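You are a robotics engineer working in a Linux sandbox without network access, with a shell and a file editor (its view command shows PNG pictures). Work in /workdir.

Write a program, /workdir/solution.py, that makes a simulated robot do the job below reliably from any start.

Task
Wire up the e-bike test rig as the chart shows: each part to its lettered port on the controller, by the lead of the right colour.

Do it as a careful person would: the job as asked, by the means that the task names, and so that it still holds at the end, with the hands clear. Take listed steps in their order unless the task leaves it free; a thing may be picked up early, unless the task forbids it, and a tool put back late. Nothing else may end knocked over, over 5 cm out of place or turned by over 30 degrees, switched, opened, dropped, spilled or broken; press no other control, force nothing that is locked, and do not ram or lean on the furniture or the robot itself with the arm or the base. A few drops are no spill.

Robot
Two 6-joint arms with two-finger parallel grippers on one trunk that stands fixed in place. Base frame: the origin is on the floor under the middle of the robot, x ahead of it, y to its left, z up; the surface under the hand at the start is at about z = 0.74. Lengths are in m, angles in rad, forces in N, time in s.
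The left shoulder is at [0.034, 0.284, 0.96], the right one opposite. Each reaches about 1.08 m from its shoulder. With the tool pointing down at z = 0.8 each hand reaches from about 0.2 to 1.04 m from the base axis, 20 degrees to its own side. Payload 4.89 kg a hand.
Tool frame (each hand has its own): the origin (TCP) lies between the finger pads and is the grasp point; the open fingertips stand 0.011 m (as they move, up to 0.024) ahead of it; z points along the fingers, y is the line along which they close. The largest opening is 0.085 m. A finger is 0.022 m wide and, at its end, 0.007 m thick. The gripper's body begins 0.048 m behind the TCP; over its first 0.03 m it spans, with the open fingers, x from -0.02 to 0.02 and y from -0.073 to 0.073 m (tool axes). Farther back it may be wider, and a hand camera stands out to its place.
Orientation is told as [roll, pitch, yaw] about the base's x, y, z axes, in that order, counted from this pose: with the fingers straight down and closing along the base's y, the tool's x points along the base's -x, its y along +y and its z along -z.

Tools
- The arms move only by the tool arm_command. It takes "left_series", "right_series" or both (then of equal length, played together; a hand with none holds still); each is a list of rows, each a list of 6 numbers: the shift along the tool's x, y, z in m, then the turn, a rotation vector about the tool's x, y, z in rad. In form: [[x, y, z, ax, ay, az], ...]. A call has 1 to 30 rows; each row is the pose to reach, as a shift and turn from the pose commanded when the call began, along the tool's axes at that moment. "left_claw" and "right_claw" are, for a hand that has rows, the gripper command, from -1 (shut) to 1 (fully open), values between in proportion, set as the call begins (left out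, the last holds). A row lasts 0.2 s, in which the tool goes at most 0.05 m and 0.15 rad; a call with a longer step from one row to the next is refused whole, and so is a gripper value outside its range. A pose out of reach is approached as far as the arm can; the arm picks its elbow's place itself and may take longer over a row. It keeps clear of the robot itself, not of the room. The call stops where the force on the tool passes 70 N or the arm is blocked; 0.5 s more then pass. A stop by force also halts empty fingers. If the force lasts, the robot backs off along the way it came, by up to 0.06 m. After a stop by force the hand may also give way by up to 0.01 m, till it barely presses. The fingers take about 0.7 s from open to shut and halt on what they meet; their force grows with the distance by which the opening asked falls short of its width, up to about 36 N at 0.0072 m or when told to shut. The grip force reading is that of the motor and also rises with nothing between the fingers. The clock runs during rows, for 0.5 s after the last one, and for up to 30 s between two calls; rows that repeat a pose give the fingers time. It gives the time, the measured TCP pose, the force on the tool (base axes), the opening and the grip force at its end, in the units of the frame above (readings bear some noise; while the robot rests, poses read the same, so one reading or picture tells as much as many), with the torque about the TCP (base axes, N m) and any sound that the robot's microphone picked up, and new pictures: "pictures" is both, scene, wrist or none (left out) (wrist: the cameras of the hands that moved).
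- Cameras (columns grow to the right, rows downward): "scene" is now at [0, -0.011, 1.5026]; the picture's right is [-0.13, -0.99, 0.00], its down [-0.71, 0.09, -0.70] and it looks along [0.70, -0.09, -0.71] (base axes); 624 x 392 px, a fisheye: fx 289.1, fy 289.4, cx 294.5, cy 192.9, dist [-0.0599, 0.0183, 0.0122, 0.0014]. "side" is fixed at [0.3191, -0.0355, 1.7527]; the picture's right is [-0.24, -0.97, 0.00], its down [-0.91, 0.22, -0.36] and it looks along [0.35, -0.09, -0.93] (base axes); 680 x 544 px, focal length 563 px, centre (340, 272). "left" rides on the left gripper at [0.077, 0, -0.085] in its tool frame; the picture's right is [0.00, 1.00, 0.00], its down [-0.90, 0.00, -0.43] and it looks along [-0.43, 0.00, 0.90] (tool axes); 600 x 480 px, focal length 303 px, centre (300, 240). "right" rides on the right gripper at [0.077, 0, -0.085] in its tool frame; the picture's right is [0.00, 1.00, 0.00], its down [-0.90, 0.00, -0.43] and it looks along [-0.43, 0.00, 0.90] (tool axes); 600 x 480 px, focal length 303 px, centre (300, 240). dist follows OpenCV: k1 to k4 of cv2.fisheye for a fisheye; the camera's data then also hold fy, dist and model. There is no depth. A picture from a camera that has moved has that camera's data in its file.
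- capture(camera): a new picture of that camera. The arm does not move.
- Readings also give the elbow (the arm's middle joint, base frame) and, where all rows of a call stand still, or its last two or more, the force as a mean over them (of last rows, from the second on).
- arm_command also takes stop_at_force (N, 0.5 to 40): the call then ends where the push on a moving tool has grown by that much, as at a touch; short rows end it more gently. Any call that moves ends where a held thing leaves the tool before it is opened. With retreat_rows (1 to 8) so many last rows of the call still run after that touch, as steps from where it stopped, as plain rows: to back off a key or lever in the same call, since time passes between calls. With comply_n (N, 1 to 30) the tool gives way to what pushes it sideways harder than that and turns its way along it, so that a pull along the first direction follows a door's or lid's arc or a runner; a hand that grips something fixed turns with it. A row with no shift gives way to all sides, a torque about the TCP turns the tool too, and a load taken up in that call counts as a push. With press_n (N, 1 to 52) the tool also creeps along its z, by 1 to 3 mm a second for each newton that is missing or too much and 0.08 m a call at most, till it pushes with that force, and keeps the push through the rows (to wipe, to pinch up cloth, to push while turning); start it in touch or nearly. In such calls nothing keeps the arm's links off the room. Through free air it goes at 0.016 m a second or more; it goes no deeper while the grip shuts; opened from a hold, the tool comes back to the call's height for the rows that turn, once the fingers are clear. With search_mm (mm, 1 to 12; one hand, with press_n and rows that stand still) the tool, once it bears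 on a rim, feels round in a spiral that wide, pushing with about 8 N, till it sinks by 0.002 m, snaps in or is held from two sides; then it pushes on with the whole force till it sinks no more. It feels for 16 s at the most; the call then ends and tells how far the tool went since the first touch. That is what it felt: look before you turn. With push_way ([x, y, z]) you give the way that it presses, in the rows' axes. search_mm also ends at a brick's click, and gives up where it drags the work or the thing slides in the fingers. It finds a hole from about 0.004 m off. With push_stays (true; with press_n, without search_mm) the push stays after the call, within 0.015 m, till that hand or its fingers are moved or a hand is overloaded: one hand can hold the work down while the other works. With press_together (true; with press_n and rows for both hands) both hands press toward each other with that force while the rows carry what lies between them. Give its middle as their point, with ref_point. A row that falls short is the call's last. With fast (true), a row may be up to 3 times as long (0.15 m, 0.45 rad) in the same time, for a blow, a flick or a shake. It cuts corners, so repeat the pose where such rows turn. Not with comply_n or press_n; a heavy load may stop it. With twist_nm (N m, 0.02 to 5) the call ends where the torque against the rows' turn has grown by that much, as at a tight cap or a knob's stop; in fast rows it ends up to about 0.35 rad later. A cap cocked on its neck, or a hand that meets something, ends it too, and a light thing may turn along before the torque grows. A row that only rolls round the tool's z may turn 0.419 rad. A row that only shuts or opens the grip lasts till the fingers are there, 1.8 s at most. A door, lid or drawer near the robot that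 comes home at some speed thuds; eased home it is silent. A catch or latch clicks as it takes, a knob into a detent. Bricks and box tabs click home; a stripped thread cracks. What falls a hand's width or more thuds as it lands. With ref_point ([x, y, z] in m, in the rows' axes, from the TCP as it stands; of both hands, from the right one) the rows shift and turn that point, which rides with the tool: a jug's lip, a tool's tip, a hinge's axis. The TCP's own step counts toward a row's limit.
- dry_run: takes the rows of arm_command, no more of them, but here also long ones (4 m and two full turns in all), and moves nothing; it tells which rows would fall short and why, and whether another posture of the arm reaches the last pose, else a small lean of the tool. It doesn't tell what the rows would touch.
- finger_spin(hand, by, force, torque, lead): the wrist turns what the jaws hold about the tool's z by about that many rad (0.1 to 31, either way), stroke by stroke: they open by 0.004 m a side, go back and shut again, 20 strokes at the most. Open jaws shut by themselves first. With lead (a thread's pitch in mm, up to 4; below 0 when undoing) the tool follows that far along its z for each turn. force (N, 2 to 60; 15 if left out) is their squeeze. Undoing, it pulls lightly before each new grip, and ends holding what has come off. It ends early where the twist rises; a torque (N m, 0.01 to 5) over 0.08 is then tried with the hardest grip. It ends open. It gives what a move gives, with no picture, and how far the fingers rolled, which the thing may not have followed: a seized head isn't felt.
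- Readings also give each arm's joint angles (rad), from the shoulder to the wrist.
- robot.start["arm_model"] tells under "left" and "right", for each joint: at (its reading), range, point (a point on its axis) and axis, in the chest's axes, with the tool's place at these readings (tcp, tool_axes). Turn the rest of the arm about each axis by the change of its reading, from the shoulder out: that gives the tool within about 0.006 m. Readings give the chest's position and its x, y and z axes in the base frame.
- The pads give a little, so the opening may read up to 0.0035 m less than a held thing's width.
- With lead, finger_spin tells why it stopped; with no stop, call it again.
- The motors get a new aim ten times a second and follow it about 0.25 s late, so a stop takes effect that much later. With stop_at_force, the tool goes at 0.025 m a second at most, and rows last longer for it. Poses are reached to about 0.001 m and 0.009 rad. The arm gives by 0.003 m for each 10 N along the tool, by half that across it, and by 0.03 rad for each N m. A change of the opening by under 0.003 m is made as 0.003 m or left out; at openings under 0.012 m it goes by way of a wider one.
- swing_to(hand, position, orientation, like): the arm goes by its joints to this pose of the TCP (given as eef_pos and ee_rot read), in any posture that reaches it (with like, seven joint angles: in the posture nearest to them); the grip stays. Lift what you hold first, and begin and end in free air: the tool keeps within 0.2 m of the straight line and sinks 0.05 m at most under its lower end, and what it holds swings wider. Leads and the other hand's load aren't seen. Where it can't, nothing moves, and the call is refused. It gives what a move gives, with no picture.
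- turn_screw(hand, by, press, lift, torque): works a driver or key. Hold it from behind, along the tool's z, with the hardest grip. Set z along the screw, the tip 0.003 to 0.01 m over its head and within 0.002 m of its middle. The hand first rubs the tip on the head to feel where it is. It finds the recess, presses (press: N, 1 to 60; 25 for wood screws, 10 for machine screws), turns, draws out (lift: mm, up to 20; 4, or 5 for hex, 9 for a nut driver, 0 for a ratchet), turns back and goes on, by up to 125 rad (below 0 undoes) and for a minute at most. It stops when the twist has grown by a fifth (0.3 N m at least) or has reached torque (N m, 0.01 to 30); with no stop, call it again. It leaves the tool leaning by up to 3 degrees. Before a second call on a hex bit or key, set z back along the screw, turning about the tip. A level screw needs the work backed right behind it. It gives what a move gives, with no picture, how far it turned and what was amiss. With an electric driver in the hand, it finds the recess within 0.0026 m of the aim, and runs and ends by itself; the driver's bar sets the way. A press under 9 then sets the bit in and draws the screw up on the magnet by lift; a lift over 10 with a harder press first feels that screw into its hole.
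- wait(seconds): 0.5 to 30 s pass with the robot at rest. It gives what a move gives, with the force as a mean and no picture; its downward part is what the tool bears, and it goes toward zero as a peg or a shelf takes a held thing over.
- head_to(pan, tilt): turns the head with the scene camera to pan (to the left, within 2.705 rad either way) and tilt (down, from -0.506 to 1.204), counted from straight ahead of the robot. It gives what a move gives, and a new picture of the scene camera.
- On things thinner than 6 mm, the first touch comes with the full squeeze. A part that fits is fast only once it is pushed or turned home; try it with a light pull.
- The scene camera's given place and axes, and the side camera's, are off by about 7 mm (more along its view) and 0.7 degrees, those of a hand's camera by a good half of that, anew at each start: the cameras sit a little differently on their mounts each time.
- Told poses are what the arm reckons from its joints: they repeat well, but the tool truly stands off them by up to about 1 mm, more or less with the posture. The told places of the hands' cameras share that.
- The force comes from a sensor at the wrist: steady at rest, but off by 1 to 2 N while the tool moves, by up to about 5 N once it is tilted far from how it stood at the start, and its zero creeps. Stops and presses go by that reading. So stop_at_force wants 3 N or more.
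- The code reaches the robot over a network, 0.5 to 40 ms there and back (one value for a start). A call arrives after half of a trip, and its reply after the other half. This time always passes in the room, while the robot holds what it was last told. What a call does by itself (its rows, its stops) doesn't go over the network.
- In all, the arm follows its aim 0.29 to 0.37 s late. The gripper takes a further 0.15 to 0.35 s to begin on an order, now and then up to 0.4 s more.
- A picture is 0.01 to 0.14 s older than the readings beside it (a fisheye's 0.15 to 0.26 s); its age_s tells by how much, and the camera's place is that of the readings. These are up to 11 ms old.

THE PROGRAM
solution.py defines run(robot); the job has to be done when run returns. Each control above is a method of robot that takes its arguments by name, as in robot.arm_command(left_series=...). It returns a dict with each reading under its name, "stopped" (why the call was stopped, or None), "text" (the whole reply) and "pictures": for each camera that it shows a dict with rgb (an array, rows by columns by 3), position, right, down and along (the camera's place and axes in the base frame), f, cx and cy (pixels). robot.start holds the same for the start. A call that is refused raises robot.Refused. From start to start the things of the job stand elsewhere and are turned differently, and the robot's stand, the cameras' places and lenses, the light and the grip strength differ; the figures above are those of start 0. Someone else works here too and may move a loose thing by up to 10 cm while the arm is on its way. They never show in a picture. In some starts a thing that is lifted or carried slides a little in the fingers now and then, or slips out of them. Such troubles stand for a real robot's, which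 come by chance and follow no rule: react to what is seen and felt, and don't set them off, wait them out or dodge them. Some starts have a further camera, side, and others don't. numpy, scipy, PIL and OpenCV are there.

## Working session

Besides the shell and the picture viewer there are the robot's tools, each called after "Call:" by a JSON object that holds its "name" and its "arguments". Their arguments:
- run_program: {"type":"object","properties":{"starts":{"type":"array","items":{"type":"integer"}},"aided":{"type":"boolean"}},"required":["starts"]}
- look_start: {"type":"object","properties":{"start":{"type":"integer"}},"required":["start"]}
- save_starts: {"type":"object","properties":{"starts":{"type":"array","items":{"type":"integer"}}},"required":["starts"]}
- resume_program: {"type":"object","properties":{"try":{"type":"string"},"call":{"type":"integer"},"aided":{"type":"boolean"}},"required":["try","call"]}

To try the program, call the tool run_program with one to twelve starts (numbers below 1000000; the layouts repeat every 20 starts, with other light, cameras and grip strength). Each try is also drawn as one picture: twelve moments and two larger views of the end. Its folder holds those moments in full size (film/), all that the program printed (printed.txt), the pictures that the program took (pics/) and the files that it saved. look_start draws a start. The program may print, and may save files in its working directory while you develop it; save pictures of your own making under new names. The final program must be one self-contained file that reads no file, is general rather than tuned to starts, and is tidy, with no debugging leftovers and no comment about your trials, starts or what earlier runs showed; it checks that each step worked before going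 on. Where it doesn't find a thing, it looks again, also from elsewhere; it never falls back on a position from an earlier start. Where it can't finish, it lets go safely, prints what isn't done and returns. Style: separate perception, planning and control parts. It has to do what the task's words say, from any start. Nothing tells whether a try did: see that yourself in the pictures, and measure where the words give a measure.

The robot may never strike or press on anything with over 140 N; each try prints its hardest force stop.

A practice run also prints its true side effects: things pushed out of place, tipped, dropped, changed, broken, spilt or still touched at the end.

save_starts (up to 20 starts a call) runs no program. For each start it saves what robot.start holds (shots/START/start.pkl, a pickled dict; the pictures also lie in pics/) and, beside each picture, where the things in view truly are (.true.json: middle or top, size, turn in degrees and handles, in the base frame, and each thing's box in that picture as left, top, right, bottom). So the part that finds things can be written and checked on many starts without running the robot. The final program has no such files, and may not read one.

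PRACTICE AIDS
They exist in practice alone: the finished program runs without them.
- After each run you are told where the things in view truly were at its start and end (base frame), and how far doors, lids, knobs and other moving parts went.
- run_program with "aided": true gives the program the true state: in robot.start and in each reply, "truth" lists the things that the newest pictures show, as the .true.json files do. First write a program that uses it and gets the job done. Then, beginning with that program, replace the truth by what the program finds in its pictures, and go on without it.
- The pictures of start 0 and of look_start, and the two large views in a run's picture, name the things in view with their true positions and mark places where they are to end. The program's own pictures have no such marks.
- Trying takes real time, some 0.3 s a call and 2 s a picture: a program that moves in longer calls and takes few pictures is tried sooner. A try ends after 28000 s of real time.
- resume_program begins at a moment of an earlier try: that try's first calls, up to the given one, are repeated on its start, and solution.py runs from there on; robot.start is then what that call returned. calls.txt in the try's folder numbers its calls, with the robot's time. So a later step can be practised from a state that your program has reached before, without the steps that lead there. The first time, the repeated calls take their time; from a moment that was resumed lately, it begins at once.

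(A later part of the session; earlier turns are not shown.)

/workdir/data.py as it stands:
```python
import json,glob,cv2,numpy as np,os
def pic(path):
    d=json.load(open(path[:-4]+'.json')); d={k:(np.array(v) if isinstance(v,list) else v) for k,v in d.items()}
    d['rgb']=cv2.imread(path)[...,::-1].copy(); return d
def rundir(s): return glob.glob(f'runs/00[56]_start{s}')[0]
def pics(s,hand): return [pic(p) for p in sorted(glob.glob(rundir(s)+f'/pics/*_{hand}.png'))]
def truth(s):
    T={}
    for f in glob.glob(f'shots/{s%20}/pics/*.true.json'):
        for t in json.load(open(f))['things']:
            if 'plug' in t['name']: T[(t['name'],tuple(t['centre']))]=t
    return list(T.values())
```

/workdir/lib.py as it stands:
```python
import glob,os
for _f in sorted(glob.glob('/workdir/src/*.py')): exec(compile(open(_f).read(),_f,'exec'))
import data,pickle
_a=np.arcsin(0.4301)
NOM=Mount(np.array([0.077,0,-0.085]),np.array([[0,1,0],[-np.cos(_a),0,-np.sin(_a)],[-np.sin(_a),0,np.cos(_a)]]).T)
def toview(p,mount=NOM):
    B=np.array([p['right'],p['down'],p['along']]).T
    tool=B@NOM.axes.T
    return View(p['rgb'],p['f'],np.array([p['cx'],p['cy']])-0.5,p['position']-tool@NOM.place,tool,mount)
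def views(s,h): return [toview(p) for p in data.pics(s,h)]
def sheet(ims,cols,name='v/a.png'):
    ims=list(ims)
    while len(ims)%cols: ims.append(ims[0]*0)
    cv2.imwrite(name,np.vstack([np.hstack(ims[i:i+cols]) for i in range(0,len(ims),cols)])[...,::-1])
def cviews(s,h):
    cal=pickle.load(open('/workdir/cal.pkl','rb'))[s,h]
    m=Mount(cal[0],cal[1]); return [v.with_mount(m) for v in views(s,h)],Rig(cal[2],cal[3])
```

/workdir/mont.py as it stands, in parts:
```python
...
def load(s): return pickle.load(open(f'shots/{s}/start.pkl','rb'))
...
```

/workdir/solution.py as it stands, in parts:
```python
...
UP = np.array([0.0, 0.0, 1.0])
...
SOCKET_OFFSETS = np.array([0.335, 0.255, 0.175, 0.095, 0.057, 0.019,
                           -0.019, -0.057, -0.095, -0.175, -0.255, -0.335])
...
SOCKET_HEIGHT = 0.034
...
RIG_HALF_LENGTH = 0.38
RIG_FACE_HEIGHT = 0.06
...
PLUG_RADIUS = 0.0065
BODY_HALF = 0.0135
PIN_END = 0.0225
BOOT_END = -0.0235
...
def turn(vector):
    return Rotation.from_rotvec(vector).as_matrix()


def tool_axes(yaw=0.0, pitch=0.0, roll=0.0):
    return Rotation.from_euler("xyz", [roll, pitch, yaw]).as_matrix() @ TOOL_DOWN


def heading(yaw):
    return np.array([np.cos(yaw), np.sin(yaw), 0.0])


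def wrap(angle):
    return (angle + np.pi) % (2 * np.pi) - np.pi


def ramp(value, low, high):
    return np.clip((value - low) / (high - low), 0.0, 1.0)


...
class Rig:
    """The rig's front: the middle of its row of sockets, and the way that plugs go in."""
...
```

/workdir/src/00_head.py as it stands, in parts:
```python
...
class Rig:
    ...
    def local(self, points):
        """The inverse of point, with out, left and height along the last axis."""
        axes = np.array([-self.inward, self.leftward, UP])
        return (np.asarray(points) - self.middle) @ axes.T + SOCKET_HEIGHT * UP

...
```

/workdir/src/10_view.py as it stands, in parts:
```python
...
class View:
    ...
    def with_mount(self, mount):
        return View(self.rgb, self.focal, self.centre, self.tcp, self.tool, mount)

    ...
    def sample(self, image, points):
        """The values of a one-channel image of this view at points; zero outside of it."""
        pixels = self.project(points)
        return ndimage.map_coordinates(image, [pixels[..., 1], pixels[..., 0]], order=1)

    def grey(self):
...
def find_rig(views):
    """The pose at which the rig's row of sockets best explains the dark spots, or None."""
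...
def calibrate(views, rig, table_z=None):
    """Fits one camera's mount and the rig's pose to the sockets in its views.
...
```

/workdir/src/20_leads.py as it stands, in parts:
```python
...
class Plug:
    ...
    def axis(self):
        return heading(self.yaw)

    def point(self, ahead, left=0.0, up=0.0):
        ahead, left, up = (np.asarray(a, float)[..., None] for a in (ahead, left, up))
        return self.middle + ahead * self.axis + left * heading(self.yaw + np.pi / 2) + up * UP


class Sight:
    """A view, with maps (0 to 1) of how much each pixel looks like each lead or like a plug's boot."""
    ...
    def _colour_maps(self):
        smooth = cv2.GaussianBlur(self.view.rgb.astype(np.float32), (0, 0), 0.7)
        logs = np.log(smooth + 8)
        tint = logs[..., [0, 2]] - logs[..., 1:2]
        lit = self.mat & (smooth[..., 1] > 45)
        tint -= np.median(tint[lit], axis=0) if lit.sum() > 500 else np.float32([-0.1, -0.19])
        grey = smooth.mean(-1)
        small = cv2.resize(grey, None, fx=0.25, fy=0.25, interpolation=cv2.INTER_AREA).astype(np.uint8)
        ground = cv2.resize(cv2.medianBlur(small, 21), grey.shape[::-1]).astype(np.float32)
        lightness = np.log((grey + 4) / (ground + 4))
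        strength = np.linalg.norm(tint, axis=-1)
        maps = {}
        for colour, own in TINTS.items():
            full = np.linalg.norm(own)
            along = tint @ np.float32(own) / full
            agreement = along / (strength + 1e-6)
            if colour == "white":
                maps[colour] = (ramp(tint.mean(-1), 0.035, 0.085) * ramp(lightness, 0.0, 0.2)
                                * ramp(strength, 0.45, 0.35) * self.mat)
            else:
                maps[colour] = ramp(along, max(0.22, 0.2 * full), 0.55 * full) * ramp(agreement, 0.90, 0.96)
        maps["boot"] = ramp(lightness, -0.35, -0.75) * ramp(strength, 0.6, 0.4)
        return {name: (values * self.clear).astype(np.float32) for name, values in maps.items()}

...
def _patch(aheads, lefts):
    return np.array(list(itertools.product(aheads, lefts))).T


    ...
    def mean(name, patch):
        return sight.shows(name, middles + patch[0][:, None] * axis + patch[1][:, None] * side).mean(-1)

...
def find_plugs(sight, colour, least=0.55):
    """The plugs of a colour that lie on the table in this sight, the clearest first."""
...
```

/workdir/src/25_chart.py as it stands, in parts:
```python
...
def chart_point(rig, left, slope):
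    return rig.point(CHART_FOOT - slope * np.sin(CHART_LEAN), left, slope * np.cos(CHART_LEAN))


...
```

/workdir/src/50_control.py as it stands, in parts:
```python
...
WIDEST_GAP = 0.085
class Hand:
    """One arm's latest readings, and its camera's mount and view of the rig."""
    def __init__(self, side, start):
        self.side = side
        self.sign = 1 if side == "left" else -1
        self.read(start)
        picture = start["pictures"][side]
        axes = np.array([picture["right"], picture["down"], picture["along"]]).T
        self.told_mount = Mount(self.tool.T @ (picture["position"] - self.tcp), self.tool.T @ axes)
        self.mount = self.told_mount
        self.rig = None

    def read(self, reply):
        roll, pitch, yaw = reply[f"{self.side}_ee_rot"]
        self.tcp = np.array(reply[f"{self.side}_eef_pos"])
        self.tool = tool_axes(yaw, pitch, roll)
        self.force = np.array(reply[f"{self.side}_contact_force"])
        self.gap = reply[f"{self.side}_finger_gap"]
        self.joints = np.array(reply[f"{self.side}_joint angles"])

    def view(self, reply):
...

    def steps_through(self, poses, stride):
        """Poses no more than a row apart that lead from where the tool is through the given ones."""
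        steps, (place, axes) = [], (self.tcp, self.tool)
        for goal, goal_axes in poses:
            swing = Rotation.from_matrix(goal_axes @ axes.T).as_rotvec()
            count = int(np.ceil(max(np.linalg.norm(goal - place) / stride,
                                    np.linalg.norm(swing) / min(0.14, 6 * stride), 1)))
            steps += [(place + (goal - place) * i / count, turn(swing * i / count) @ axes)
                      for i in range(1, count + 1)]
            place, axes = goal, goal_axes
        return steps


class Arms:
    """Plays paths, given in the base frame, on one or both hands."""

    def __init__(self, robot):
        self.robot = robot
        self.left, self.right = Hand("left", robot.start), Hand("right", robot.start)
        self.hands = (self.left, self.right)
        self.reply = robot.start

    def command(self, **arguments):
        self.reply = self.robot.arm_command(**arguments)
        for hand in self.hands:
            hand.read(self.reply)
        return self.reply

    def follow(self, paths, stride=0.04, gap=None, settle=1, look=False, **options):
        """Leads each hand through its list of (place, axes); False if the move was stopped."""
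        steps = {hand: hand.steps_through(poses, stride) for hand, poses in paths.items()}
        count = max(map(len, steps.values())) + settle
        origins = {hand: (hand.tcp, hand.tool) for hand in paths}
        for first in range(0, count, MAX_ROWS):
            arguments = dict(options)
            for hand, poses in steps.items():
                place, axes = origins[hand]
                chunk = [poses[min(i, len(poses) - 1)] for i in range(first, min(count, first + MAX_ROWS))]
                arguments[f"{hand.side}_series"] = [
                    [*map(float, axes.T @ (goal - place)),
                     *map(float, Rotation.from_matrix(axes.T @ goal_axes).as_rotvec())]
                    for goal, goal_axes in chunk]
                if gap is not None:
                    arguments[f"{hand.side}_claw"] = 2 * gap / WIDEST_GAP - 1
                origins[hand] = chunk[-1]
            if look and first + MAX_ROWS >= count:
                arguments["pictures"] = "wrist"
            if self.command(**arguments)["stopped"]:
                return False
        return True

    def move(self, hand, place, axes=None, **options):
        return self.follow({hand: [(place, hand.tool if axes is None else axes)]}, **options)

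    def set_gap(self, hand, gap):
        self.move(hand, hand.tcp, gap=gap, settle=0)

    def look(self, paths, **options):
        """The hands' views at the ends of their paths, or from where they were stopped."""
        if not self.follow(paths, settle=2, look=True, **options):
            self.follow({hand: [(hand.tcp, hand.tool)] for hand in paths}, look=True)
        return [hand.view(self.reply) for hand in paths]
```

View /workdir/v/a.png

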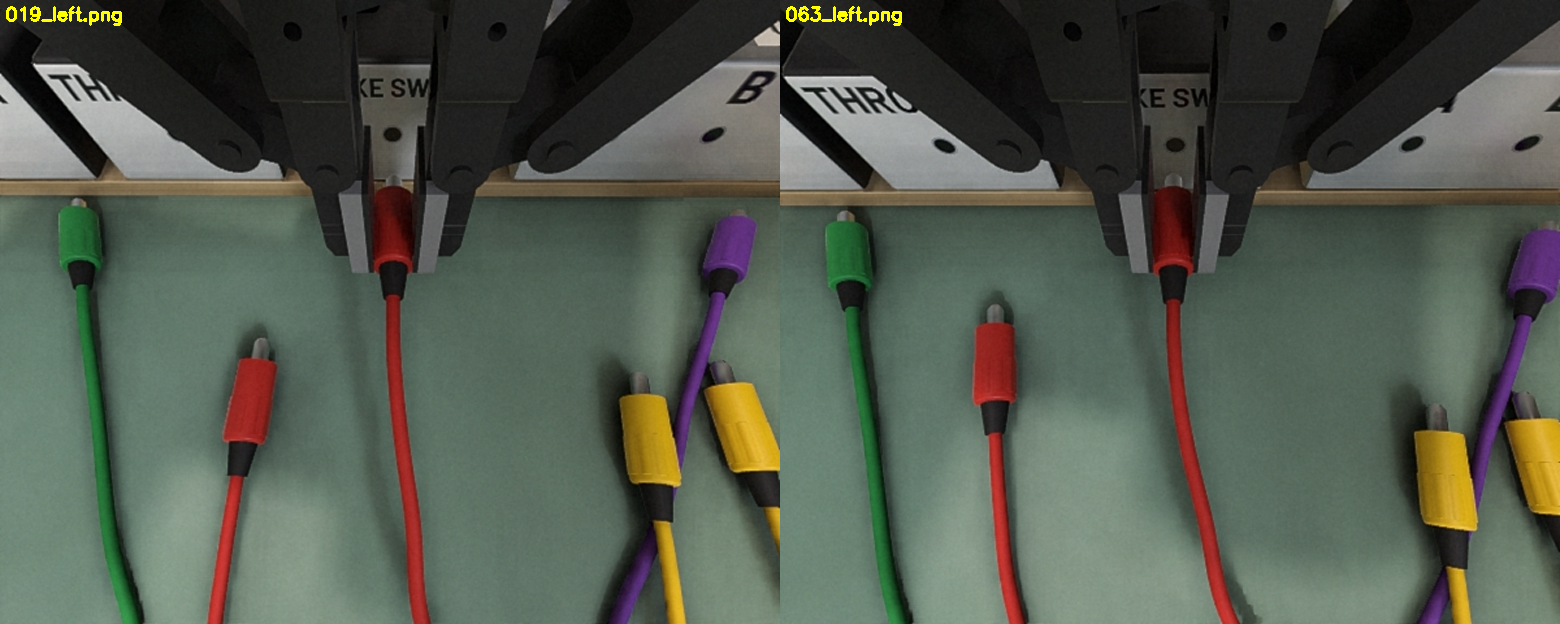

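```bash
cd /workdir; python - <<'EOF'
import pickle
s=pickle.load(open('shots/0/start.pkl','rb'))
for h in ('left','right'):
    m=s['arm_model'][h]
    print(h, type(m), list(m.keys()) if isinstance(m,dict) else len(m))
    for j in (m['joints'] if 'joints' in m else m): print('  ',j)
import numpy as np
for i in range(20):
    s=pickle.load(open(f'shots/{i}/start.pkl','rb')); print(s['left_eef_pos'],s['right_eef_pos'],s['chest position'],end=' | ' if i%2==0 else '\n')
print([k for k in s])
EOF
```

```text
left <class 'dict'> ['at', 'range', 'point', 'axis', 'slides', 'tcp', 'tool_axes']
   at
   range
   point
   axis
   slides
   tcp
   tool_axes
right <class 'dict'> ['at', 'range', 'point', 'axis', 'slides', 'tcp', 'tool_axes']
   at
   range
   point
   axis
   slides
   tcp
   tool_axes
[0.5255, 0.1943, 1.0149] [0.6426, -0.3688, 1.0355] [0.0, 0.0, 0.96] | [0.5692, 0.2004, 1.0885] [0.59, -0.2464, 1.0292] [-0.0001, 0.0001, 0.9599]
[0.5617, 0.2826, 1.0509] [0.5781, -0.24, 1.0814] [0.0, 0.0, 0.96] | [0.5294, 0.1826, 1.0905] [0.6405, -0.3233, 1.093] [0.0001, 0.0001, 0.96]
[0.5089, 0.2367, 1.0994] [0.6258, -0.2106, 1.0517] [0.0001, 0.0002, 0.9602] | [0.6243, 0.2168, 1.0936] [0.5945, -0.2683, 1.0743] [0.0, 0.0001, 0.96]
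[0.582, 0.2185, 1.0194] [0.6228, -0.314, 1.1088] [-0.0001, 0.0001, 0.9599] | [0.6302, 0.2444, 1.0883] [0.701, -0.327, 1.0413] [0.0001, -0.0002, 0.9601]
[0.6412, 0.3207, 1.0244] [0.5585, -0.2652, 1.0228] [-0.0, 0.0001, 0.9599] | [0.4826, 0.2853, 1.0983] [0.5332, -0.1726, 1.1116] [-0.0001, -0.0001, 0.9601]
[0.7051, 0.3257, 1.0169] [0.5845, -0.2999, 1.0424] [-0.0001, -0.0001, 0.96] | [0.5185, 0.2125, 1.0947] [0.6154, -0.1894, 1.0621] [0.0001, 0.0002, 0.96]
[0.5662, 0.2316, 1.0338] [0.5243, -0.1976, 1.0167] [-0.0001, 0.0001, 0.96] | [0.5893, 0.2285, 1.012] [0.6212, -0.2147, 1.0145] [0.0001, -0.0001, 0.96]
[0.4906, 0.2716, 1.086] [0.6446, -0.2928, 1.0816] [-0.0001, 0.0001, 0.9599] | [0.5093, 0.2341, 1.0598] [0.578, -0.2642, 1.0407] [-0.0001, -0.0002, 0.9602]
[0.5222, 0.2043, 1.0924] [0.6144, -0.3495, 1.1157] [0.0001, -0.0, 0.9598] | [0.5827, 0.2168, 1.0734] [0.5374, -0.159, 1.0816] [0.0001, -0.0001, 0.9599]
[0.5392, 0.1542, 1.056] [0.5746, -0.2782, 1.0854] [0.0001, -0.0, 0.9602] | [0.543, 0.2953, 1.0286] [0.6656, -0.2828, 1.0615] [-0.0, 0.0001, 0.96]
['stopped', 'text', 't', 'left_eef_pos', 'left_ee_rot', 'left_contact_force', 'left_ft_torque', 'left_finger_gap', 'left_gripper_force', 'left_joint angles', 'left_elbow', 'right_eef_pos', 'right_ee_rot', 'right_contact_force', 'right_ft_torque', 'right_finger_gap', 'right_gripper_force', 'right_joint angles', 'right_elbow', 'chest position', 'chest axes', 'head pan, tilt', 'pictures', 'arm_model']
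```

```bash
cd /workdir; python - <<'EOF'
import pickle
s=pickle.load(open('shots/0/start.pkl','rb'))
for h in ('left','right'):
    m=s['arm_model'][h]
    for k in ('at','range','point','axis'): print(h,k,m[k])
EOF
```

```text
left at [0.18867, 0.06754, 0.0, 1.83434, 1.90346, 1.568, 0.18815]
left range [[-2.96706, 2.96706], [-1.65806, 1.95477], [0.0, 0.0], [0.03491, 2.86234], [-1.15192, 4.76475], [-2.96706, 2.96706], [-3.05433, 3.05433]]
left point [[0.06, 0.42, 0.0], [0.0341, 0.2844, 0.0], [0.0341, 0.2844, 0.0], [0.0869, 0.4077, 0.424], [0.451, 0.3382, 0.2966], [0.4272, 0.2135, 0.2966], [0.5255, 0.1944, 0.1968]]
left axis [[0.0, 0.0, -1.0], [0.1875, 0.9823, 0.0], [0.0, 0.0, 0.0], [0.1875, 0.9823, 0.0], [-0.1875, -0.9823, 0.0], [0.9823, -0.1875, 0.0016], [-0.0011, 0.0031, 1.0]]
right at [-0.14294, 0.21206, 0.0, 1.61181, 1.82509, 1.57289, -0.14382]
right range [[-2.96706, 2.96706], [-1.65806, 1.95477], [0.0, 0.0], [0.03491, 2.86234], [-1.15192, 4.76475], [-2.96706, 2.96706], [-3.05433, 3.05433]]
right point [[0.06, -0.42, 0.0], [0.0797, -0.2834, 0.0], [0.0797, -0.2834, 0.0], [0.1496, -0.4258, 0.4155], [0.5252, -0.4799, 0.3173], [0.5433, -0.3542, 0.3173], [0.6423, -0.3686, 0.2174]]
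right axis [[0.0, 0.0, 1.0], [0.1425, 0.9898, 0.0], [0.0, 0.0, 0.0], [0.1425, 0.9898, 0.0], [-0.1425, -0.9898, 0.0], [-0.9898, 0.1425, -0.001], [0.0007, -0.0022, -1.0]]
```

```bash
cd /workdir; cat > t_ext.py <<'EOF'
from lib import *
for s in range(20,40):
    _,rig=cviews(s,'left')
    T=data.truth(s)
    o=[]
    for c in ('green','white'):
        for t in T:
            if t['name']==c+' plug':
                l=rig.local(t['centre']); o.append(f"{c[0]}({l[0]:.2f},{l[1]:.3f},{t['yaw']+90:.0f})")
    print(s-20,rig.middle[:2].round(3),*o)
EOF
python t_ext.py
```

```text
0 [ 0.825 -0.069] g(0.05,0.356,21) g(0.03,0.300,21) w(0.07,-0.239,-15) w(0.09,-0.298,-15)
1 [ 0.774 -0.018] g(0.15,0.308,23) g(0.13,0.249,20) w(0.06,-0.307,-35) w(0.10,-0.356,-36)
2 [ 0.775 -0.016] g(0.12,0.326,-34) g(0.16,0.275,-33) w(0.05,-0.291,-2) w(0.06,-0.351,-2)
3 [ 0.775 -0.017] g(0.10,0.354,-26) g(0.14,0.292,-33) w(0.16,-0.172,5) w(0.18,-0.240,1)
4 [0.824 0.029] g(0.06,0.317,5) g(0.06,0.257,5) w(0.18,-0.281,37) w(0.15,-0.329,37)
5 [ 0.826 -0.12 ] g(0.14,0.298,-35) g(0.17,0.249,-35) w(0.10,-0.313,4) w(0.09,-0.373,4)
6 [ 0.824 -0.071] g(0.16,0.338,-1) g(0.17,0.278,-1) w(0.14,-0.295,-6) w(0.15,-0.354,-6)
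7 [ 0.875 -0.017] g(0.07,0.357,-15) g(0.08,0.299,-15) w(0.06,-0.315,-20) w(0.10,-0.365,-15)
8 [ 0.874 -0.015] g(0.16,0.310,4) g(0.16,0.250,4) w(0.19,-0.262,8) w(0.19,-0.321,8)
9 [ 0.774 -0.018] g(0.04,0.379,20) g(0.02,0.323,20) w(0.07,-0.263,28) w(0.04,-0.316,28)
10 [ 0.775 -0.017] g(0.12,0.340,39) g(0.05,0.200,10) w(0.07,-0.326,14) w(0.05,-0.384,14)
11 [ 0.775 -0.016] g(0.05,0.336,-8) g(0.06,0.277,-8) w(0.03,-0.159,-11) w(0.04,-0.218,-11)
12 [ 0.874 -0.016] g(0.12,0.358,-34) g(0.15,0.308,-34) w(0.12,-0.317,16) w(0.10,-0.375,16)
13 [ 0.775 -0.022] g(0.08,0.363,-34) g(0.12,0.313,-34) w(0.10,-0.255,20) w(0.08,-0.311,20)
14 [ 0.774 -0.023] g(0.16,0.257,-7) g(0.17,0.198,-7) w(0.17,-0.251,-12) w(0.18,-0.309,-16)
15 [ 0.774 -0.018] g(0.07,0.352,-10) g(0.08,0.293,-10) w(0.19,-0.265,36) w(0.16,-0.325,33)
16 [ 0.824 -0.067] g(0.06,0.323,-6) g(0.07,0.263,-6) w(0.03,-0.258,-9) w(0.04,-0.317,-9)
17 [ 0.774 -0.021] g(0.17,0.318,6) g(0.16,0.258,6) w(0.09,-0.258,-25) w(0.12,-0.312,-25)
18 [ 0.775 -0.12 ] g(0.06,0.396,23) g(0.04,0.341,23) w(0.13,-0.297,24) w(0.10,-0.352,24)
19 [ 0.774 -0.021] g(0.18,0.264,1) g(0.18,0.204,1) w(0.17,-0.238,23) w(0.15,-0.297,21)
```

```bash
cd /workdir; python - <<'EOF'
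p='src/20_leads.py'; s=open(p).read()
s=s.replace('''        maps["boot"] = ramp(lightness, -0.35, -0.75) * ramp(strength, 0.6, 0.4)
''','''        maps["lead"] = np.max(list(maps.values()), axis=0)
        maps["boot"] = ramp(lightness, -0.35, -0.75) * ramp(strength, 0.6, 0.4)
        maps["seen"] = self.clear
''')
s+='''class Scene:
    """What some sights show together: the loose plugs, the filled sockets and where cords lie."""

    def __init__(self, sights, rig, chart):
        self.sights, self.rig, self.chart = sights, rig, chart
        self.plugs = []
        for colour in chart:
            found = [(plug.score - 0.15 * self.slant(sight, plug.middle), plug)
                     for sight in sights for plug in find_plugs(sight, colour)
                     if rig.local(plug.middle)[0] > 0.012]
            kept = []
            for _, plug in sorted(found, key=lambda pair: -pair[0]):
                if all(np.linalg.norm(plug.middle - other.middle) > 0.012 for other in kept):
                    kept.append(plug)
            self.plugs += kept

    @staticmethod
    def slant(sight, points):
        """How far from straight down a sight sees points; large where it doesn't see them."""
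        rays = points - sight.view.eye
        return np.linalg.norm(rays[..., :2], axis=-1) / -rays[..., 2] + 10 * (1 - sight.shows("seen", points))

    def shows(self, name, points):
        best = np.argmin([self.slant(sight, points) for sight in self.sights], axis=0)
        return np.choose(best, [sight.shows(name, points) for sight in self.sights])


'''
open(p,'w').write(s)
p='src/10_view.py'; s=open(p).read()
s=s.replace('''        return ndimage.map_coordinates(image, [pixels[..., 1], pixels[..., 0]], order=1)
''','''        rows_and_columns = pixels.reshape(-1, 2).T[::-1]
        return ndimage.map_coordinates(image, rows_and_columns, order=1).reshape(pixels.shape[:-1])
''')
open(p,'w').write(s)
EOF
cat > src/40_plan.py <<'EOF'
# =============================================================================================
# Planning: where a hand can be
# =============================================================================================

SIGNS = {"left": 1, "right": -1}
FINGER_LENGTH = 0.0245
PAD_HALF_WIDTH = 0.011
FINGER_THICKNESS = 0.007
LONGEST_TURN = 2.3
WALL_LEFT = -0.607
CORD_LENGTH = 0.36


def arm_stretch(side, place, axes):
    """How far the arm is stretched at a pose (1 is straight), and where its outer wrist joint is."""
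    sign = SIGNS[side]
    base = np.array([0.06, 0.42 * sign, 0.96])
    wrist = place - 0.242 * axes[:, 2] - base
    distance = max(np.hypot(wrist[0], wrist[1]), 0.134)
    azimuth = np.arctan2(wrist[1], wrist[0]) + sign * np.arcsin(0.133 / distance)
    lean = np.arctan2(axes[:, 2] @ heading(azimuth), -axes[2, 2])
    ahead, up = np.sqrt(distance ** 2 - 0.133 ** 2) - 0.1 * np.cos(lean), wrist[2] - 0.1 * np.sin(lean)
    return np.hypot(ahead, up) / 0.817, base + ahead * heading(azimuth) + up * UP


def gripper_outline(gap):
    """Points on the outside of the gripper and its camera, in the tool's frame."""
    sections = [(0.011, gap / 2 + 0.007, 0.024), (0.0135, gap / 2 + 0.014, -0.013),
                (0.0135, gap / 2 + 0.032, -0.028), (0.02, 0.067, -0.062), (0.045, 0.045, -0.09)]
    points = [(x * i, y * j, z) for x, y, z in sections for i in (1, -1) for j in (1, -1)]
    return np.array(points + [(0.10, 0.03 * j, -0.075) for j in (1, -1)])


def pose_is_free(side, rig, place, axes, gap=0.02):
    """Whether the arm reaches a pose with ease, clear of the rig and of the wall beside it."""
    stretch, joint = arm_stretch(side, place, axes)
    if not 0.3 < stretch < 0.965 or rig.local(joint)[1] < WALL_LEFT + 0.075:
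        return False
    out, left, height = rig.local(place + gripper_outline(gap) @ axes.T).T
    limit = np.select([height < 0.012, height < RIG_FACE_HEIGHT + 0.004, height < 0.13], [0.010, 0.002, -0.012], -0.1)
    return bool(np.all((out > limit) | (np.abs(left) > RIG_HALF_LENGTH + 0.01)))


def viewing_pose(mount, target, distance, yaw, dip):
    """The tool's pose at which its camera looks down by dip at a target that shows under the fingers."""
    axes = tool_axes(yaw, dip - 1.30)
    eye = target - distance * (np.cos(dip) * heading(yaw) - np.sin(dip) * UP)
    return eye - axes @ mount.place, axes


def survey_pose(side, rig, out=0.12, left=0.19):
    return rig.point(out, left * SIGNS[side], 0.30), tool_axes(rig.yaw, 0.15)


def parking_pose(side, rig):
    return rig.point(0.33, 0.35 * SIGNS[side], 0.30), tool_axes(rig.yaw)


# =============================================================================================
# Planning: how to grip
# =============================================================================================

LOW_TIPS, HIGH_TIPS = 0.0018, 0.0047


@dataclass
class Grip:
    """A grip from above: the point on the table under the pads' middle, and the fingers' setting."""
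    spot: np.ndarray
    yaw: float
    gap: float
    tips: float
    cost: float = 0.0

    def pose(self, table_z, tilt):
        axes = tool_axes(self.yaw, -tilt)
        tip = np.array([*self.spot[:2], table_z + self.tips + PAD_HALF_WIDTH * abs(np.sin(tilt))])
        return tip - FINGER_LENGTH * axes[:, 2], axes


@dataclass
class Hold:
    """A held plug's middle and axis in the tool's frame."""
    middle: np.ndarray
    axis: np.ndarray

    @staticmethod
    def of(plug, place, axes):
        return Hold(axes.T @ (plug.middle - place), axes.T @ plug.axis)

    def pose(self, middle, yaw):
        """The tool's pose at which the plug lies level at a place, pointing along yaw."""
        if self.axis[0] > 0:
            axes = tool_axes(yaw + np.pi, np.arcsin(self.axis[2]))
        else:
            axes = tool_axes(yaw, -np.arcsin(self.axis[2]))
        return middle - axes @ self.middle, axes


def seated_plug(rig, socket, colour=None):
    return Plug(colour, rig.point(BODY_HALF, SOCKET_OFFSETS[socket], SOCKET_HEIGHT), rig.yaw)


def finger_room(plug, ahead, gap, others):
    """The least distance between the fingers that come down round a plug and the other plugs."""
    room = 1.0
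    for other in others:
        raised = other.middle[2] - plug.middle[2] > 0.015
        spine = other.point(np.linspace(BOOT_END + 0.005, PIN_END - 0.005, 13)) - plug.middle
        along = np.abs(spine @ plug.axis - ahead) - PAD_HALF_WIDTH
        across = np.abs(spine @ np.cross(UP, plug.axis)) - gap / 2 - FINGER_THICKNESS - 0.008 * raised
        radii = np.array([0.004] * 2 + [PLUG_RADIUS] * 9 + [0.003] * 2)
        room = min(room, (np.hypot(np.maximum(along, 0), np.maximum(across, 0)) - radii).min())
    return room


def plan_grip(scene, plug, seated):
    """The grip on a plug that is the least hindered by other plugs and by cords."""
    others = [other for other in scene.plugs if other is not plug]
    others += [seated_plug(scene.rig, socket) for socket in seated]
    foreign = [colour for colour in scene.chart if colour != plug.colour]
    grips = []
    for (ahead, ahead_cost), (gap, gap_cost) in itertools.product(
            ((-0.005, 0.0), (-0.001, 0.3), (-0.011, 0.4)), ((0.026, 0.0), (0.019, 0.3))):
        aheads = ahead + np.linspace(-0.013, 0.013, 14)
        flanks = np.arange(0.0085, gap / 2 + FINGER_THICKNESS + 0.002, 0.0015)
        beside = scene.shows("lead", plug.point(*_patch(aheads, [*flanks, *-flanks]), -0.003)).sum() * 3e-6
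        top = plug.point(*_patch(aheads, [-0.004, -0.002, 0.0, 0.002, 0.004]), PLUG_RADIUS)
        over = sum(scene.shows(colour, top) for colour in foreign).sum() * 4e-6
        room = finger_room(plug, ahead, gap, others)
        cost = (ahead_cost + gap_cost + 1.5 * ramp(beside, 5e-6, 6e-5) + 6 * ramp(over, 1e-5, 4e-5)
                + ramp(room, 0.003, 0.0) + 6 * ramp(room, -0.001, -0.003))
        grips.append(Grip(plug.point(ahead), plug.yaw, gap, HIGH_TIPS if beside > 1e-5 else LOW_TIPS, cost))
    return min(grips, key=lambda grip: grip.cost)


def free_spot(scene, near, usable, yaw=0.0):
    """A plug's place on the table, near a given one, that has no lead round it and passes a test."""
    rig = scene.rig
    outs, lefts = np.meshgrid(np.arange(0.07, 0.36, 0.015), np.arange(-0.39, 0.42, 0.015))
    spots = rig.point(outs.ravel(), lefts.ravel(), np.full(outs.size, PLUG_RADIUS))
    aheads, sides = _patch(np.arange(-0.036, 0.037, 0.003), np.arange(-0.03, 0.031, 0.003))
    around = spots[:, None] + aheads[:, None] * heading(yaw) + sides[:, None] * heading(yaw + np.pi / 2)
    clutter = (scene.shows("lead", around) + 1 - scene.shows("seen", around)).mean(1)
    for index in np.argsort(np.linalg.norm(spots - near, axis=1) + 4 * clutter):
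        if usable(spots[index]):
            return spots[index]
    return None


# =============================================================================================
# Planning: what to do next
# =============================================================================================

TILTS = (0.0, 0.15, 0.3)


@dataclass
class Job:
    """To take a plug with one hand and bring it to a socket."""
    plug: Plug
    grip: Grip
    side: str
    tilt: float
    socket: int
    cost: float


def finished_cord(rig, sockets):
    """Points along the bow that a cord makes in front of its two sockets."""
    first, second = SOCKET_OFFSETS[list(sockets)]
    t = np.linspace(0, 1, 40)
    lefts = first + (second - first) * t ** 2 * (3 - 2 * t)
    bows = [rig.point(BODY_HALF - BOOT_END + depth * 4 * t * (1 - t), lefts, 0 * t + PLUG_RADIUS)
            for depth in np.arange(0.03, 0.2, 0.01)]
    return min(bows, key=lambda bow: abs(np.linalg.norm(np.diff(bow, axis=0), axis=1).sum() - CORD_LENGTH))


def burial_cost(scene, plug, socket):
    """How much the plug in that socket, and its finished lead, would lie over other loose plugs."""
    bow = finished_cord(scene.rig, scene.chart[plug.colour])
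    cost = 0.0
    for other in scene.plugs:
        if other is not plug:
            out, left, _ = scene.rig.local(other.middle)
            cost += 2.5 * ramp(out, 0.10, 0.07) * ramp(abs(left - SOCKET_OFFSETS[socket]), 0.045, 0.03)
            if other.colour != plug.colour:
                cost += 0.8 * ramp(np.linalg.norm(bow - other.middle, axis=1).min(), 0.05, 0.02)
    return cost


def workable_tilt(side, rig, plug, grip, socket):
    """The least tilt of the tool with which a hand can both take the plug and seat it, or None."""
    if abs(wrap(grip.yaw)) > LONGEST_TURN:
        return None
    for tilt in TILTS:
        pose = grip.pose(rig.table_z, tilt)
        goal = Hold.of(plug, *pose).pose(seated_plug(rig, socket).middle, rig.yaw)
        if pose_is_free(side, rig, *pose, grip.gap) and pose_is_free(side, rig, *goal):
            return tilt
    return None


def seating_jobs(scene, seated):
    """All ways to bring a loose plug to an empty socket of its lead, each with its cost."""
    rig, jobs = scene.rig, []
    for colour, sockets in scene.chart.items():
        empty = [socket for socket in sockets if socket not in seated]
        plugs = [plug for plug in scene.plugs if plug.colour == colour][:len(empty)]
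        plugs.sort(key=lambda plug: -rig.local(plug.middle)[1])
        for rank, plug in enumerate(plugs):
            grip = plan_grip(scene, plug, seated)
            for socket, side in itertools.product(empty, SIGNS):
                tilt = workable_tilt(side, rig, plug, grip, socket)
                if tilt is None:
                    continue
                crossed = len(plugs) == 2 and socket != empty[rank]
                way = np.linalg.norm(plug.middle - rig.socket(socket))
                middle = rig.local((plug.middle + rig.socket(socket)) / 2)[1]
                cost = (grip.cost + burial_cost(scene, plug, socket) + 2.0 * crossed + tilt
                        + (2 * way + 0.8) * (len(empty) == 2) - 0.5 * SIGNS[side] * middle
                        + 3 * ramp(plug.score, 0.75, 0.55))
                jobs.append(Job(plug, grip, side, tilt, socket, cost))
    return jobs


EOF
python - <<'EOF'
p='/workdir/src/50_control.py'; s=open(p).read()
a=s.index('    def steps_through'); b=s.index('class Arms')
s=s[:a]+'''    def steps_through(self, poses, stride, least=1):
        """At least so many poses, no more than a row apart, that lead from here through the given ones."""
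        poses = [(self.tcp, self.tool), *poses]
        legs = [(start, end[0] - start[0], Rotation.from_matrix(end[1] @ start[1].T).as_rotvec())
                for start, end in itertools.pairwise(poses)]
        counts = [int(np.ceil(max(np.linalg.norm(shift) / stride, np.linalg.norm(swing) / 0.14, 1)))
                  for _, shift, swing in legs]
        counts[-1] += max(least - sum(counts), 0)
        return [(place + shift * i / count, turn(swing * i / count) @ axes)
                for ((place, axes), shift, swing), count in zip(legs, counts) for i in range(1, count + 1)]


'''+s[b:]
s=s.replace('''        steps = {hand: hand.steps_through(poses, stride) for hand, poses in paths.items()}
        count = max(map(len, steps.values())) + settle
''','''        count = max(len(hand.steps_through(poses, stride)) for hand, poses in paths.items())
        steps = {hand: hand.steps_through(poses, stride, count) for hand, poses in paths.items()}
        count += settle
''')
s=s.replace('''        self.sign = 1 if side == "left" else -1
''','')
s=s.replace('''        self.joints = np.array(reply[f"{self.side}_joint angles"])
''','')
s=s.replace('''        self.left, self.right = Hand("left", robot.start), Hand("right", robot.start)
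        self.hands = (self.left, self.right)
''','''        self.hands = {side: Hand(side, robot.start) for side in SIGNS}
''').replace("for hand in self.hands:","for hand in self.hands.values():")
s=s.replace('''    def set_gap(self, hand, gap):''','''    def heard(self, sound):
        return any(sound in line for line in self.reply["text"].splitlines() if line.startswith("heard"))

    def set_gap(self, hand, gap):''')
open(p,'w').write(s)
EOF
cat > src/60_job.py <<'EOF'
# =============================================================================================
# Control: the job
# =============================================================================================

CARRY_HEIGHT = 0.068
CLEAR_HEIGHT = 0.15
PUSH_FORCE = 18
MAX_ROUNDS = 40


class Unfinished(Exception):
    """The job can't go on."""


class Wiring:
    def __init__(self, robot):
        self.arms = Arms(robot)
        self.hands = self.arms.hands
        self.rig = None
        self.chart = {}
        self.seated = set()

    def look_with_both(self, pose_of):
        """Both cameras' views from the poses that a function gives for their hands."""
        views = self.arms.look({hand: [pose_of(hand)] for hand in self.hands.values()}, gap=WIDEST_GAP)
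        return dict(zip(self.hands, views))

    def other(self, hand):
        return self.hands["right" if hand.side == "left" else "left"]

    # --- Getting to know the room ---

    def locate_rig(self):
        for x, y, z, pitch in ((0.60, 0.17, 0.95, -0.6), (0.66, 0.17, 0.92, -0.5), (0.52, 0.25, 0.98, -0.6)):
            views = self.look_with_both(lambda hand: (np.array([x, y * SIGNS[hand.side] - 0.03, z]),
                                                      tool_axes(pitch=pitch)))
            self.rig = find_rig(list(views.values()))
            if self.rig:
                return
        raise Unfinished("the rig wasn't found")

    def view_sockets(self, left, distance, yaw, dip):
        rig = self.rig
        return self.look_with_both(lambda hand: viewing_pose(
            hand.mount, rig.point(0, left * SIGNS[hand.side], SOCKET_HEIGHT), distance, rig.yaw + yaw, dip))

    def feel_table(self, hand, scene):
        """The table's height as this hand feels it at a free spot."""
        rig, axes = self.rig, tool_axes(self.rig.yaw)
        spot = free_spot(scene, rig.point(0.15, 0.2 * SIGNS[hand.side], 0),
                         lambda spot: pose_is_free(hand.side, rig, spot + 0.02 * UP, axes))
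        level = spot + (FINGER_LENGTH - PLUG_RADIUS) * UP
        self.arms.move(hand, level + 0.04 * UP, axes, gap=0.016)
        touched = not (self.arms.move(hand, level + 0.006 * UP, stop_at_force=5)
                       and self.arms.move(hand, level - 0.02 * UP, stride=0.0015, stop_at_force=4))
        table_z = hand.tcp[2] - FINGER_LENGTH
        note("table", hand.side, touched, table_z, hand.force, self.arms.reply["stopped"])
        self.arms.follow({hand: [(hand.tcp + 0.08 * UP, axes), survey_pose(hand.side, rig)]})
        return table_z if touched else None

    def read_chart(self, label_views):
        rig = self.rig
        for side, distance in (("left", 0.40), ("right", 0.40), ("left", 0.34), ("right", 0.46)):
            hand = self.hands[side]
            pose = viewing_pose(hand.mount, chart_point(rig, 0.0, 0.18), distance, rig.yaw, 0.5)
            self.arms.follow({hand: [pose], self.other(hand): [parking_pose(self.other(hand).side, rig)]},
                             gap=WIDEST_GAP)
            view, = self.arms.look({hand: [pose]})
            self.chart = read_chart(view, label_views, rig)
            note("chart", self.chart, DEBUG_LEADS)
            if self.chart:
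                return
            label_views = label_views + list(self.view_sockets(distance - 0.18, 0.2, 0.0, 0.6).values())
        self.chart = {}
        raise Unfinished("the chart couldn't be read")

    def prepare(self):
        self.locate_rig()
        views = [self.view_sockets(*aim) for aim in ((0.20, 0.27, 0.55, 0.75), (0.21, 0.22, 0.0, 0.62),
                                                     (0.20, 0.27, -0.55, 0.75))]
        views.append(self.look_with_both(lambda hand: survey_pose(hand.side, self.rig)))
        scene = Scene([Sight(view, self.rig) for view in views[-1].values()], self.rig, {})
        for side, hand in self.hands.items():
            table_z = self.feel_table(hand, scene)
            hand.mount, hand.rig, sightings = calibrate([pair[side] for pair in views], self.rig, table_z)
            note("cal", side, (hand.mount.place - hand.told_mount.place) * 1000, hand.rig, sightings)
        rigs = [hand.rig for hand in self.hands.values()]
        self.rig = Rig(np.mean([rig.middle for rig in rigs], axis=0), np.mean([rig.yaw for rig in rigs]))
        self.read_chart([pair[side].with_mount(hand.mount) for pair in views[:3] for side, hand in self.hands.items()])

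    def survey(self):
        views = self.look_with_both(lambda hand: survey_pose(hand.side, self.rig))
        return Scene([Sight(view, self.hands[side].rig) for side, view in views.items()], self.rig, self.chart)

    # --- Handling a plug ---

    def look_closely(self, hand, job):
        """The scene round the job's plug, and the plug in it; None for that if it is gone."""
        place, axes = job.grip.pose(hand.rig.table_z, job.tilt)
        above = place + (CLEAR_HEIGHT - 0.026) * UP
        other = self.other(hand)
        self.arms.follow({hand: [(above, axes)], other: [parking_pose(other.side, self.rig)]}, settle=0)
        view, = self.arms.look({hand: [(above, axes)]})
        scene = Scene([Sight(view, hand.rig)], hand.rig, self.chart)
        same = [plug for plug in scene.plugs if plug.colour == job.plug.colour
                and np.linalg.norm(plug.middle - job.plug.middle) < 0.02 and plug.axis @ job.plug.axis > 0.8]
        return scene, same[0] if same else None

    def take(self, hand, grip, tilt):
        """Comes down on a grip and shuts the fingers; False if they were held up on the way."""
        place, axes = grip.pose(hand.rig.table_z, tilt)
        self.arms.move(hand, place + 0.048 * UP, axes, gap=grip.gap, settle=2)
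        if self.arms.move(hand, place + 0.008 * UP, axes, stop_at_force=6, settle=0):
            self.arms.move(hand, place, axes, stride=0.002, stop_at_force=5)
        tips = grip.tips + hand.tcp[2] - place[2]
        note("down", tips, hand.tcp - place, hand.force, hand.gap, self.arms.reply["stopped"])
        if tips > HIGH_TIPS + 0.001:
            return False
        self.arms.set_gap(hand, 0.0)
        return True

    def push_home(self, hand, hold, socket):
        rig = hand.rig
        for search in (0, 6, 10):
            ready = hold.pose(rig.point(PIN_END + 0.004, SOCKET_OFFSETS[socket], SOCKET_HEIGHT), rig.yaw)
            for _ in range(2):
                self.arms.move(hand, *ready, stride=0.01)
            push = {"press_n": PUSH_FORCE, "push_way": list(map(float, hand.tool.T @ rig.inward))}
            if search:
                push["search_mm"] = search
            self.arms.command(**{f"{hand.side}_series": [[0.0] * 6] * (3 if search else 12)}, **push)
            snapped = self.arms.heard("snap")
            note("push", search, snapped, rig.local(hand.tcp + hand.tool @ hold.middle) - [0, SOCKET_OFFSETS[socket], 0],
                 hand.force, hand.gap, self.arms.reply["stopped"])
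            self.arms.move(hand, hand.tcp + 0.0003 * min(hand.force @ rig.inward, 0) * rig.inward, settle=0)
            if snapped:
                return True
        return False

    def let_go(self, hand):
        """Opens the fingers a little and rises clear."""
        self.arms.set_gap(hand, 0.021)
        self.arms.move(hand, hand.tcp + 0.04 * UP, stride=0.015, settle=0)
        self.arms.move(hand, np.array([*hand.tcp[:2], hand.rig.table_z + CLEAR_HEIGHT]), settle=0)

    def seat(self, job):
        hand = self.hands[job.side]
        rig = hand.rig
        scene, plug = self.look_closely(hand, job)
        if plug is None:
            return "gone"
        grip = plan_grip(scene, plug, self.seated)
        note("close", plug, grip)
        if not self.take(hand, grip, job.tilt):
            self.let_go(hand)
            return "blocked"
        note("gap", hand.gap)
        if not 0.011 < hand.gap < 0.0145:
            self.let_go(hand)
            return "bad grip"
        hold = Hold.of(plug, hand.tcp, hand.tool)
        hold.middle[1] = 0.0
        out, left, _ = rig.local(plug.middle)
        path = [hold.pose(rig.point(max(out, 0.045), left, CARRY_HEIGHT), plug.yaw),
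                hold.pose(rig.point(0.05, SOCKET_OFFSETS[job.socket], CARRY_HEIGHT), rig.yaw),
                hold.pose(rig.point(0.04, SOCKET_OFFSETS[job.socket], SOCKET_HEIGHT + 0.006), rig.yaw)]
        view, = self.arms.look({hand: path}, stride=0.02)
        note("carried", hold, hand.gap, hand.force, self.arms.reply["stopped"])
        if hand.gap < 0.011:
            self.let_go(hand)
            return "lost"
        done = self.push_home(hand, hold, job.socket)
        if done:
            self.seated.add(job.socket)
        else:
            self.arms.move(hand, *hold.pose(rig.point(0.1, SOCKET_OFFSETS[job.socket], 0.012), rig.yaw), stride=0.01)
        self.let_go(hand)
        return "seated" if done else "not home"

    def wire_up(self):
        for _ in range(MAX_ROUNDS):
            scene = self.survey()
            note("scene", scene)
            if len(self.seated) == 2 * len(self.chart):
                return
            jobs = seating_jobs(scene, self.seated)
            if not jobs:
                raise Unfinished("no plug within reach")
            job = min(jobs, key=lambda job: job.cost)
            note("job", job)
            result = self.seat(job)
            note("result", result)
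            self.fails = getattr(self, "fails", 0) + (result != "seated")
            if self.fails > 3:
                raise Unfinished("fails")


def run(robot):
    wiring = Wiring(robot)
    try:
        wiring.prepare()
        wiring.wire_up()
    except Unfinished as trouble:
        print(f"Not done: {trouble}.")
EOF
cat > dbg.py <<'EOF'


import pickle as _pk, time as _tm
_LOG=[]; _REC=[]; _T=[0.0,0]; _T0=_tm.time()
np.set_printoptions(precision=4,suppress=True,linewidth=200)
def _fmt(a):
    if isinstance(a,float): return f'{a:.4f}'
    if isinstance(a,Plug): return f'<{a.colour} {a.middle[0]:.4f} {a.middle[1]:.4f} {np.degrees(a.yaw):.0f}d s{a.score:.2f}>'
    if isinstance(a,Grip): return f'grip(gap {a.gap} tips {a.tips} cost {a.cost:.2f})'
    if isinstance(a,Scene): return ' '.join(_fmt(p) for p in a.plugs)
    if hasattr(a,'__dataclass_fields__'): return '('+' '.join(_fmt(getattr(a,k)) for k in a.__dataclass_fields__)+')'
    if isinstance(a,(list,tuple)): return '['+' '.join(_fmt(x) for x in a)+']'
    return str(a)
def note(*a):
    with open('log.txt','a') as f: f.write(f'[{_T[1]} t{_T[0]:.0f} r{_tm.time()-_T0:.0f}] '+' '.join(_fmt(x) for x in a)+'\n')
class _Spy:
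    def __init__(s,r): s._r=r; s.start=r.start; s.Refused=r.Refused
    def __getattr__(s,n):
        f=getattr(s._r,n)
        def g(**k):
            r=f(**k); _T[1]+=1; _T[0]=r.get('t',_T[0])
            ex=[l for l in r['text'].split('\n') if l.startswith('heard')]
            if ex and 'snap' not in ex[0] or r.get('stopped'): note('   !',ex,r.get('stopped'))
            return r
        return g
_view=Hand.view
def _v(self,reply):
    v=_view(self,reply); n=len(_REC)
    cv2.imwrite(f'v{n:03d}.png',v.rgb[...,::-1])
    _REC.append(dict(n=n,call=_T[1],side=self.side,focal=v.focal,centre=v.centre,tcp=v.tcp,tool=v.tool,mount=(v.mount.place,v.mount.axes),gap=self.gap,
        rig=self.rig and (self.rig.middle,self.rig.yaw),truth=[t for t in reply.get('truth',[]) if 'plug' in t['name']]))
    _pk.dump(_REC,open('rec.pkl','wb')); note('   view',n,self.side)
    return v
Hand.view=_v
_run=run
def run(robot): _run(_Spy(robot))
EOF
cat > build.sh <<'EOF'
cd /workdir; cat src/*.py dbg.py > solution.py; python -c "import ast;ast.parse(open('solution.py').read())"
EOF
sh build.sh; cat > t_plan.py <<'EOF'
from lib import *
import time
exec(open('dbg.py').read().split('class _Spy')[0])
chart={'green':(0,4),'yellow':(1,3),'red':(2,6),'blue':(5,9),'white':(8,10),'purple':(7,11)}
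for s in (20,28,30):
    (L,rig),(R,r2)=cviews(s,'left'),cviews(s,'right')
    t=time.time(); sc=Scene([Sight(L[1],rig),Sight(R[1],r2)],rig,chart); t1=time.time()
    jobs=seating_jobs(sc,set()); t2=time.time()
    print(s,len(sc.plugs),len(jobs),t1-t,t2-t1)
    for j in sorted(jobs,key=lambda j:j.cost)[:4]: print('  ',_fmt(j))
    print(free_spot(sc,rig.point(0.15,0.2,0),lambda s:True),time.time()-t2)
EOF
python t_plan.py
```

```text
20 12 34 1.8916075229644775 0.19409990310668945
   (<red 0.7318 0.1513 3d s0.91> grip(gap 0.026 tips 0.0018 cost 0.00) left 0.0000 2 2.5412)
   (<white 0.7572 -0.3109 -16d s0.90> grip(gap 0.026 tips 0.0018 cost 0.00) right 0.0000 8 2.6446)
   (<red 0.7318 0.1513 3d s0.91> grip(gap 0.026 tips 0.0018 cost 0.00) right 0.1500 2 2.8886)
   (<blue 0.6771 -0.2821 4d s0.95> grip(gap 0.026 tips 0.0047 cost 0.66) right 0.0000 9 2.9125)
[0.6046 0.2763 0.7465] 0.593482494354248
28 12 31 2.0390326976776123 0.2861928939819336
   (<red 0.8106 0.1591 -15d s0.75> grip(gap 0.026 tips 0.0047 cost 0.47) left 0.1500 6 1.8228)
   (<purple 0.8438 -0.1281 6d s0.84> grip(gap 0.026 tips 0.0018 cost 0.00) right 0.1500 7 2.5364)
   (<purple 0.8506 -0.1882 7d s0.81> grip(gap 0.026 tips 0.0018 cost 0.00) right 0.1500 11 2.6447)
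   (<green 0.7115 0.2997 4d s0.94> grip(gap 0.026 tips 0.0047 cost 0.89) left 0.0000 0 2.6904)
[0.7288 0.135  0.7465] 0.6921677589416504
30 12 38 2.2426555156707764 0.2986257076263428
   (<green 0.6592 0.3285 40d s1.00> grip(gap 0.026 tips 0.0018 cost 0.00) left 0.0000 0 1.9417)
   (<yellow 0.6790 0.0655 22d s0.96> grip(gap 0.026 tips 0.0047 cost 1.18) left 0.0000 1 2.8707)
   (<white 0.7285 -0.3989 14d s0.84> grip(gap 0.026 tips 0.0047 cost 1.50) right 0.0000 10 3.7197)
   (<blue 0.7126 -0.1687 7d s0.92> grip(gap 0.026 tips 0.0018 cost 0.00) right 0.0000 5 3.8021)
[0.6296 0.2229 0.7466] 0.63818359375
```

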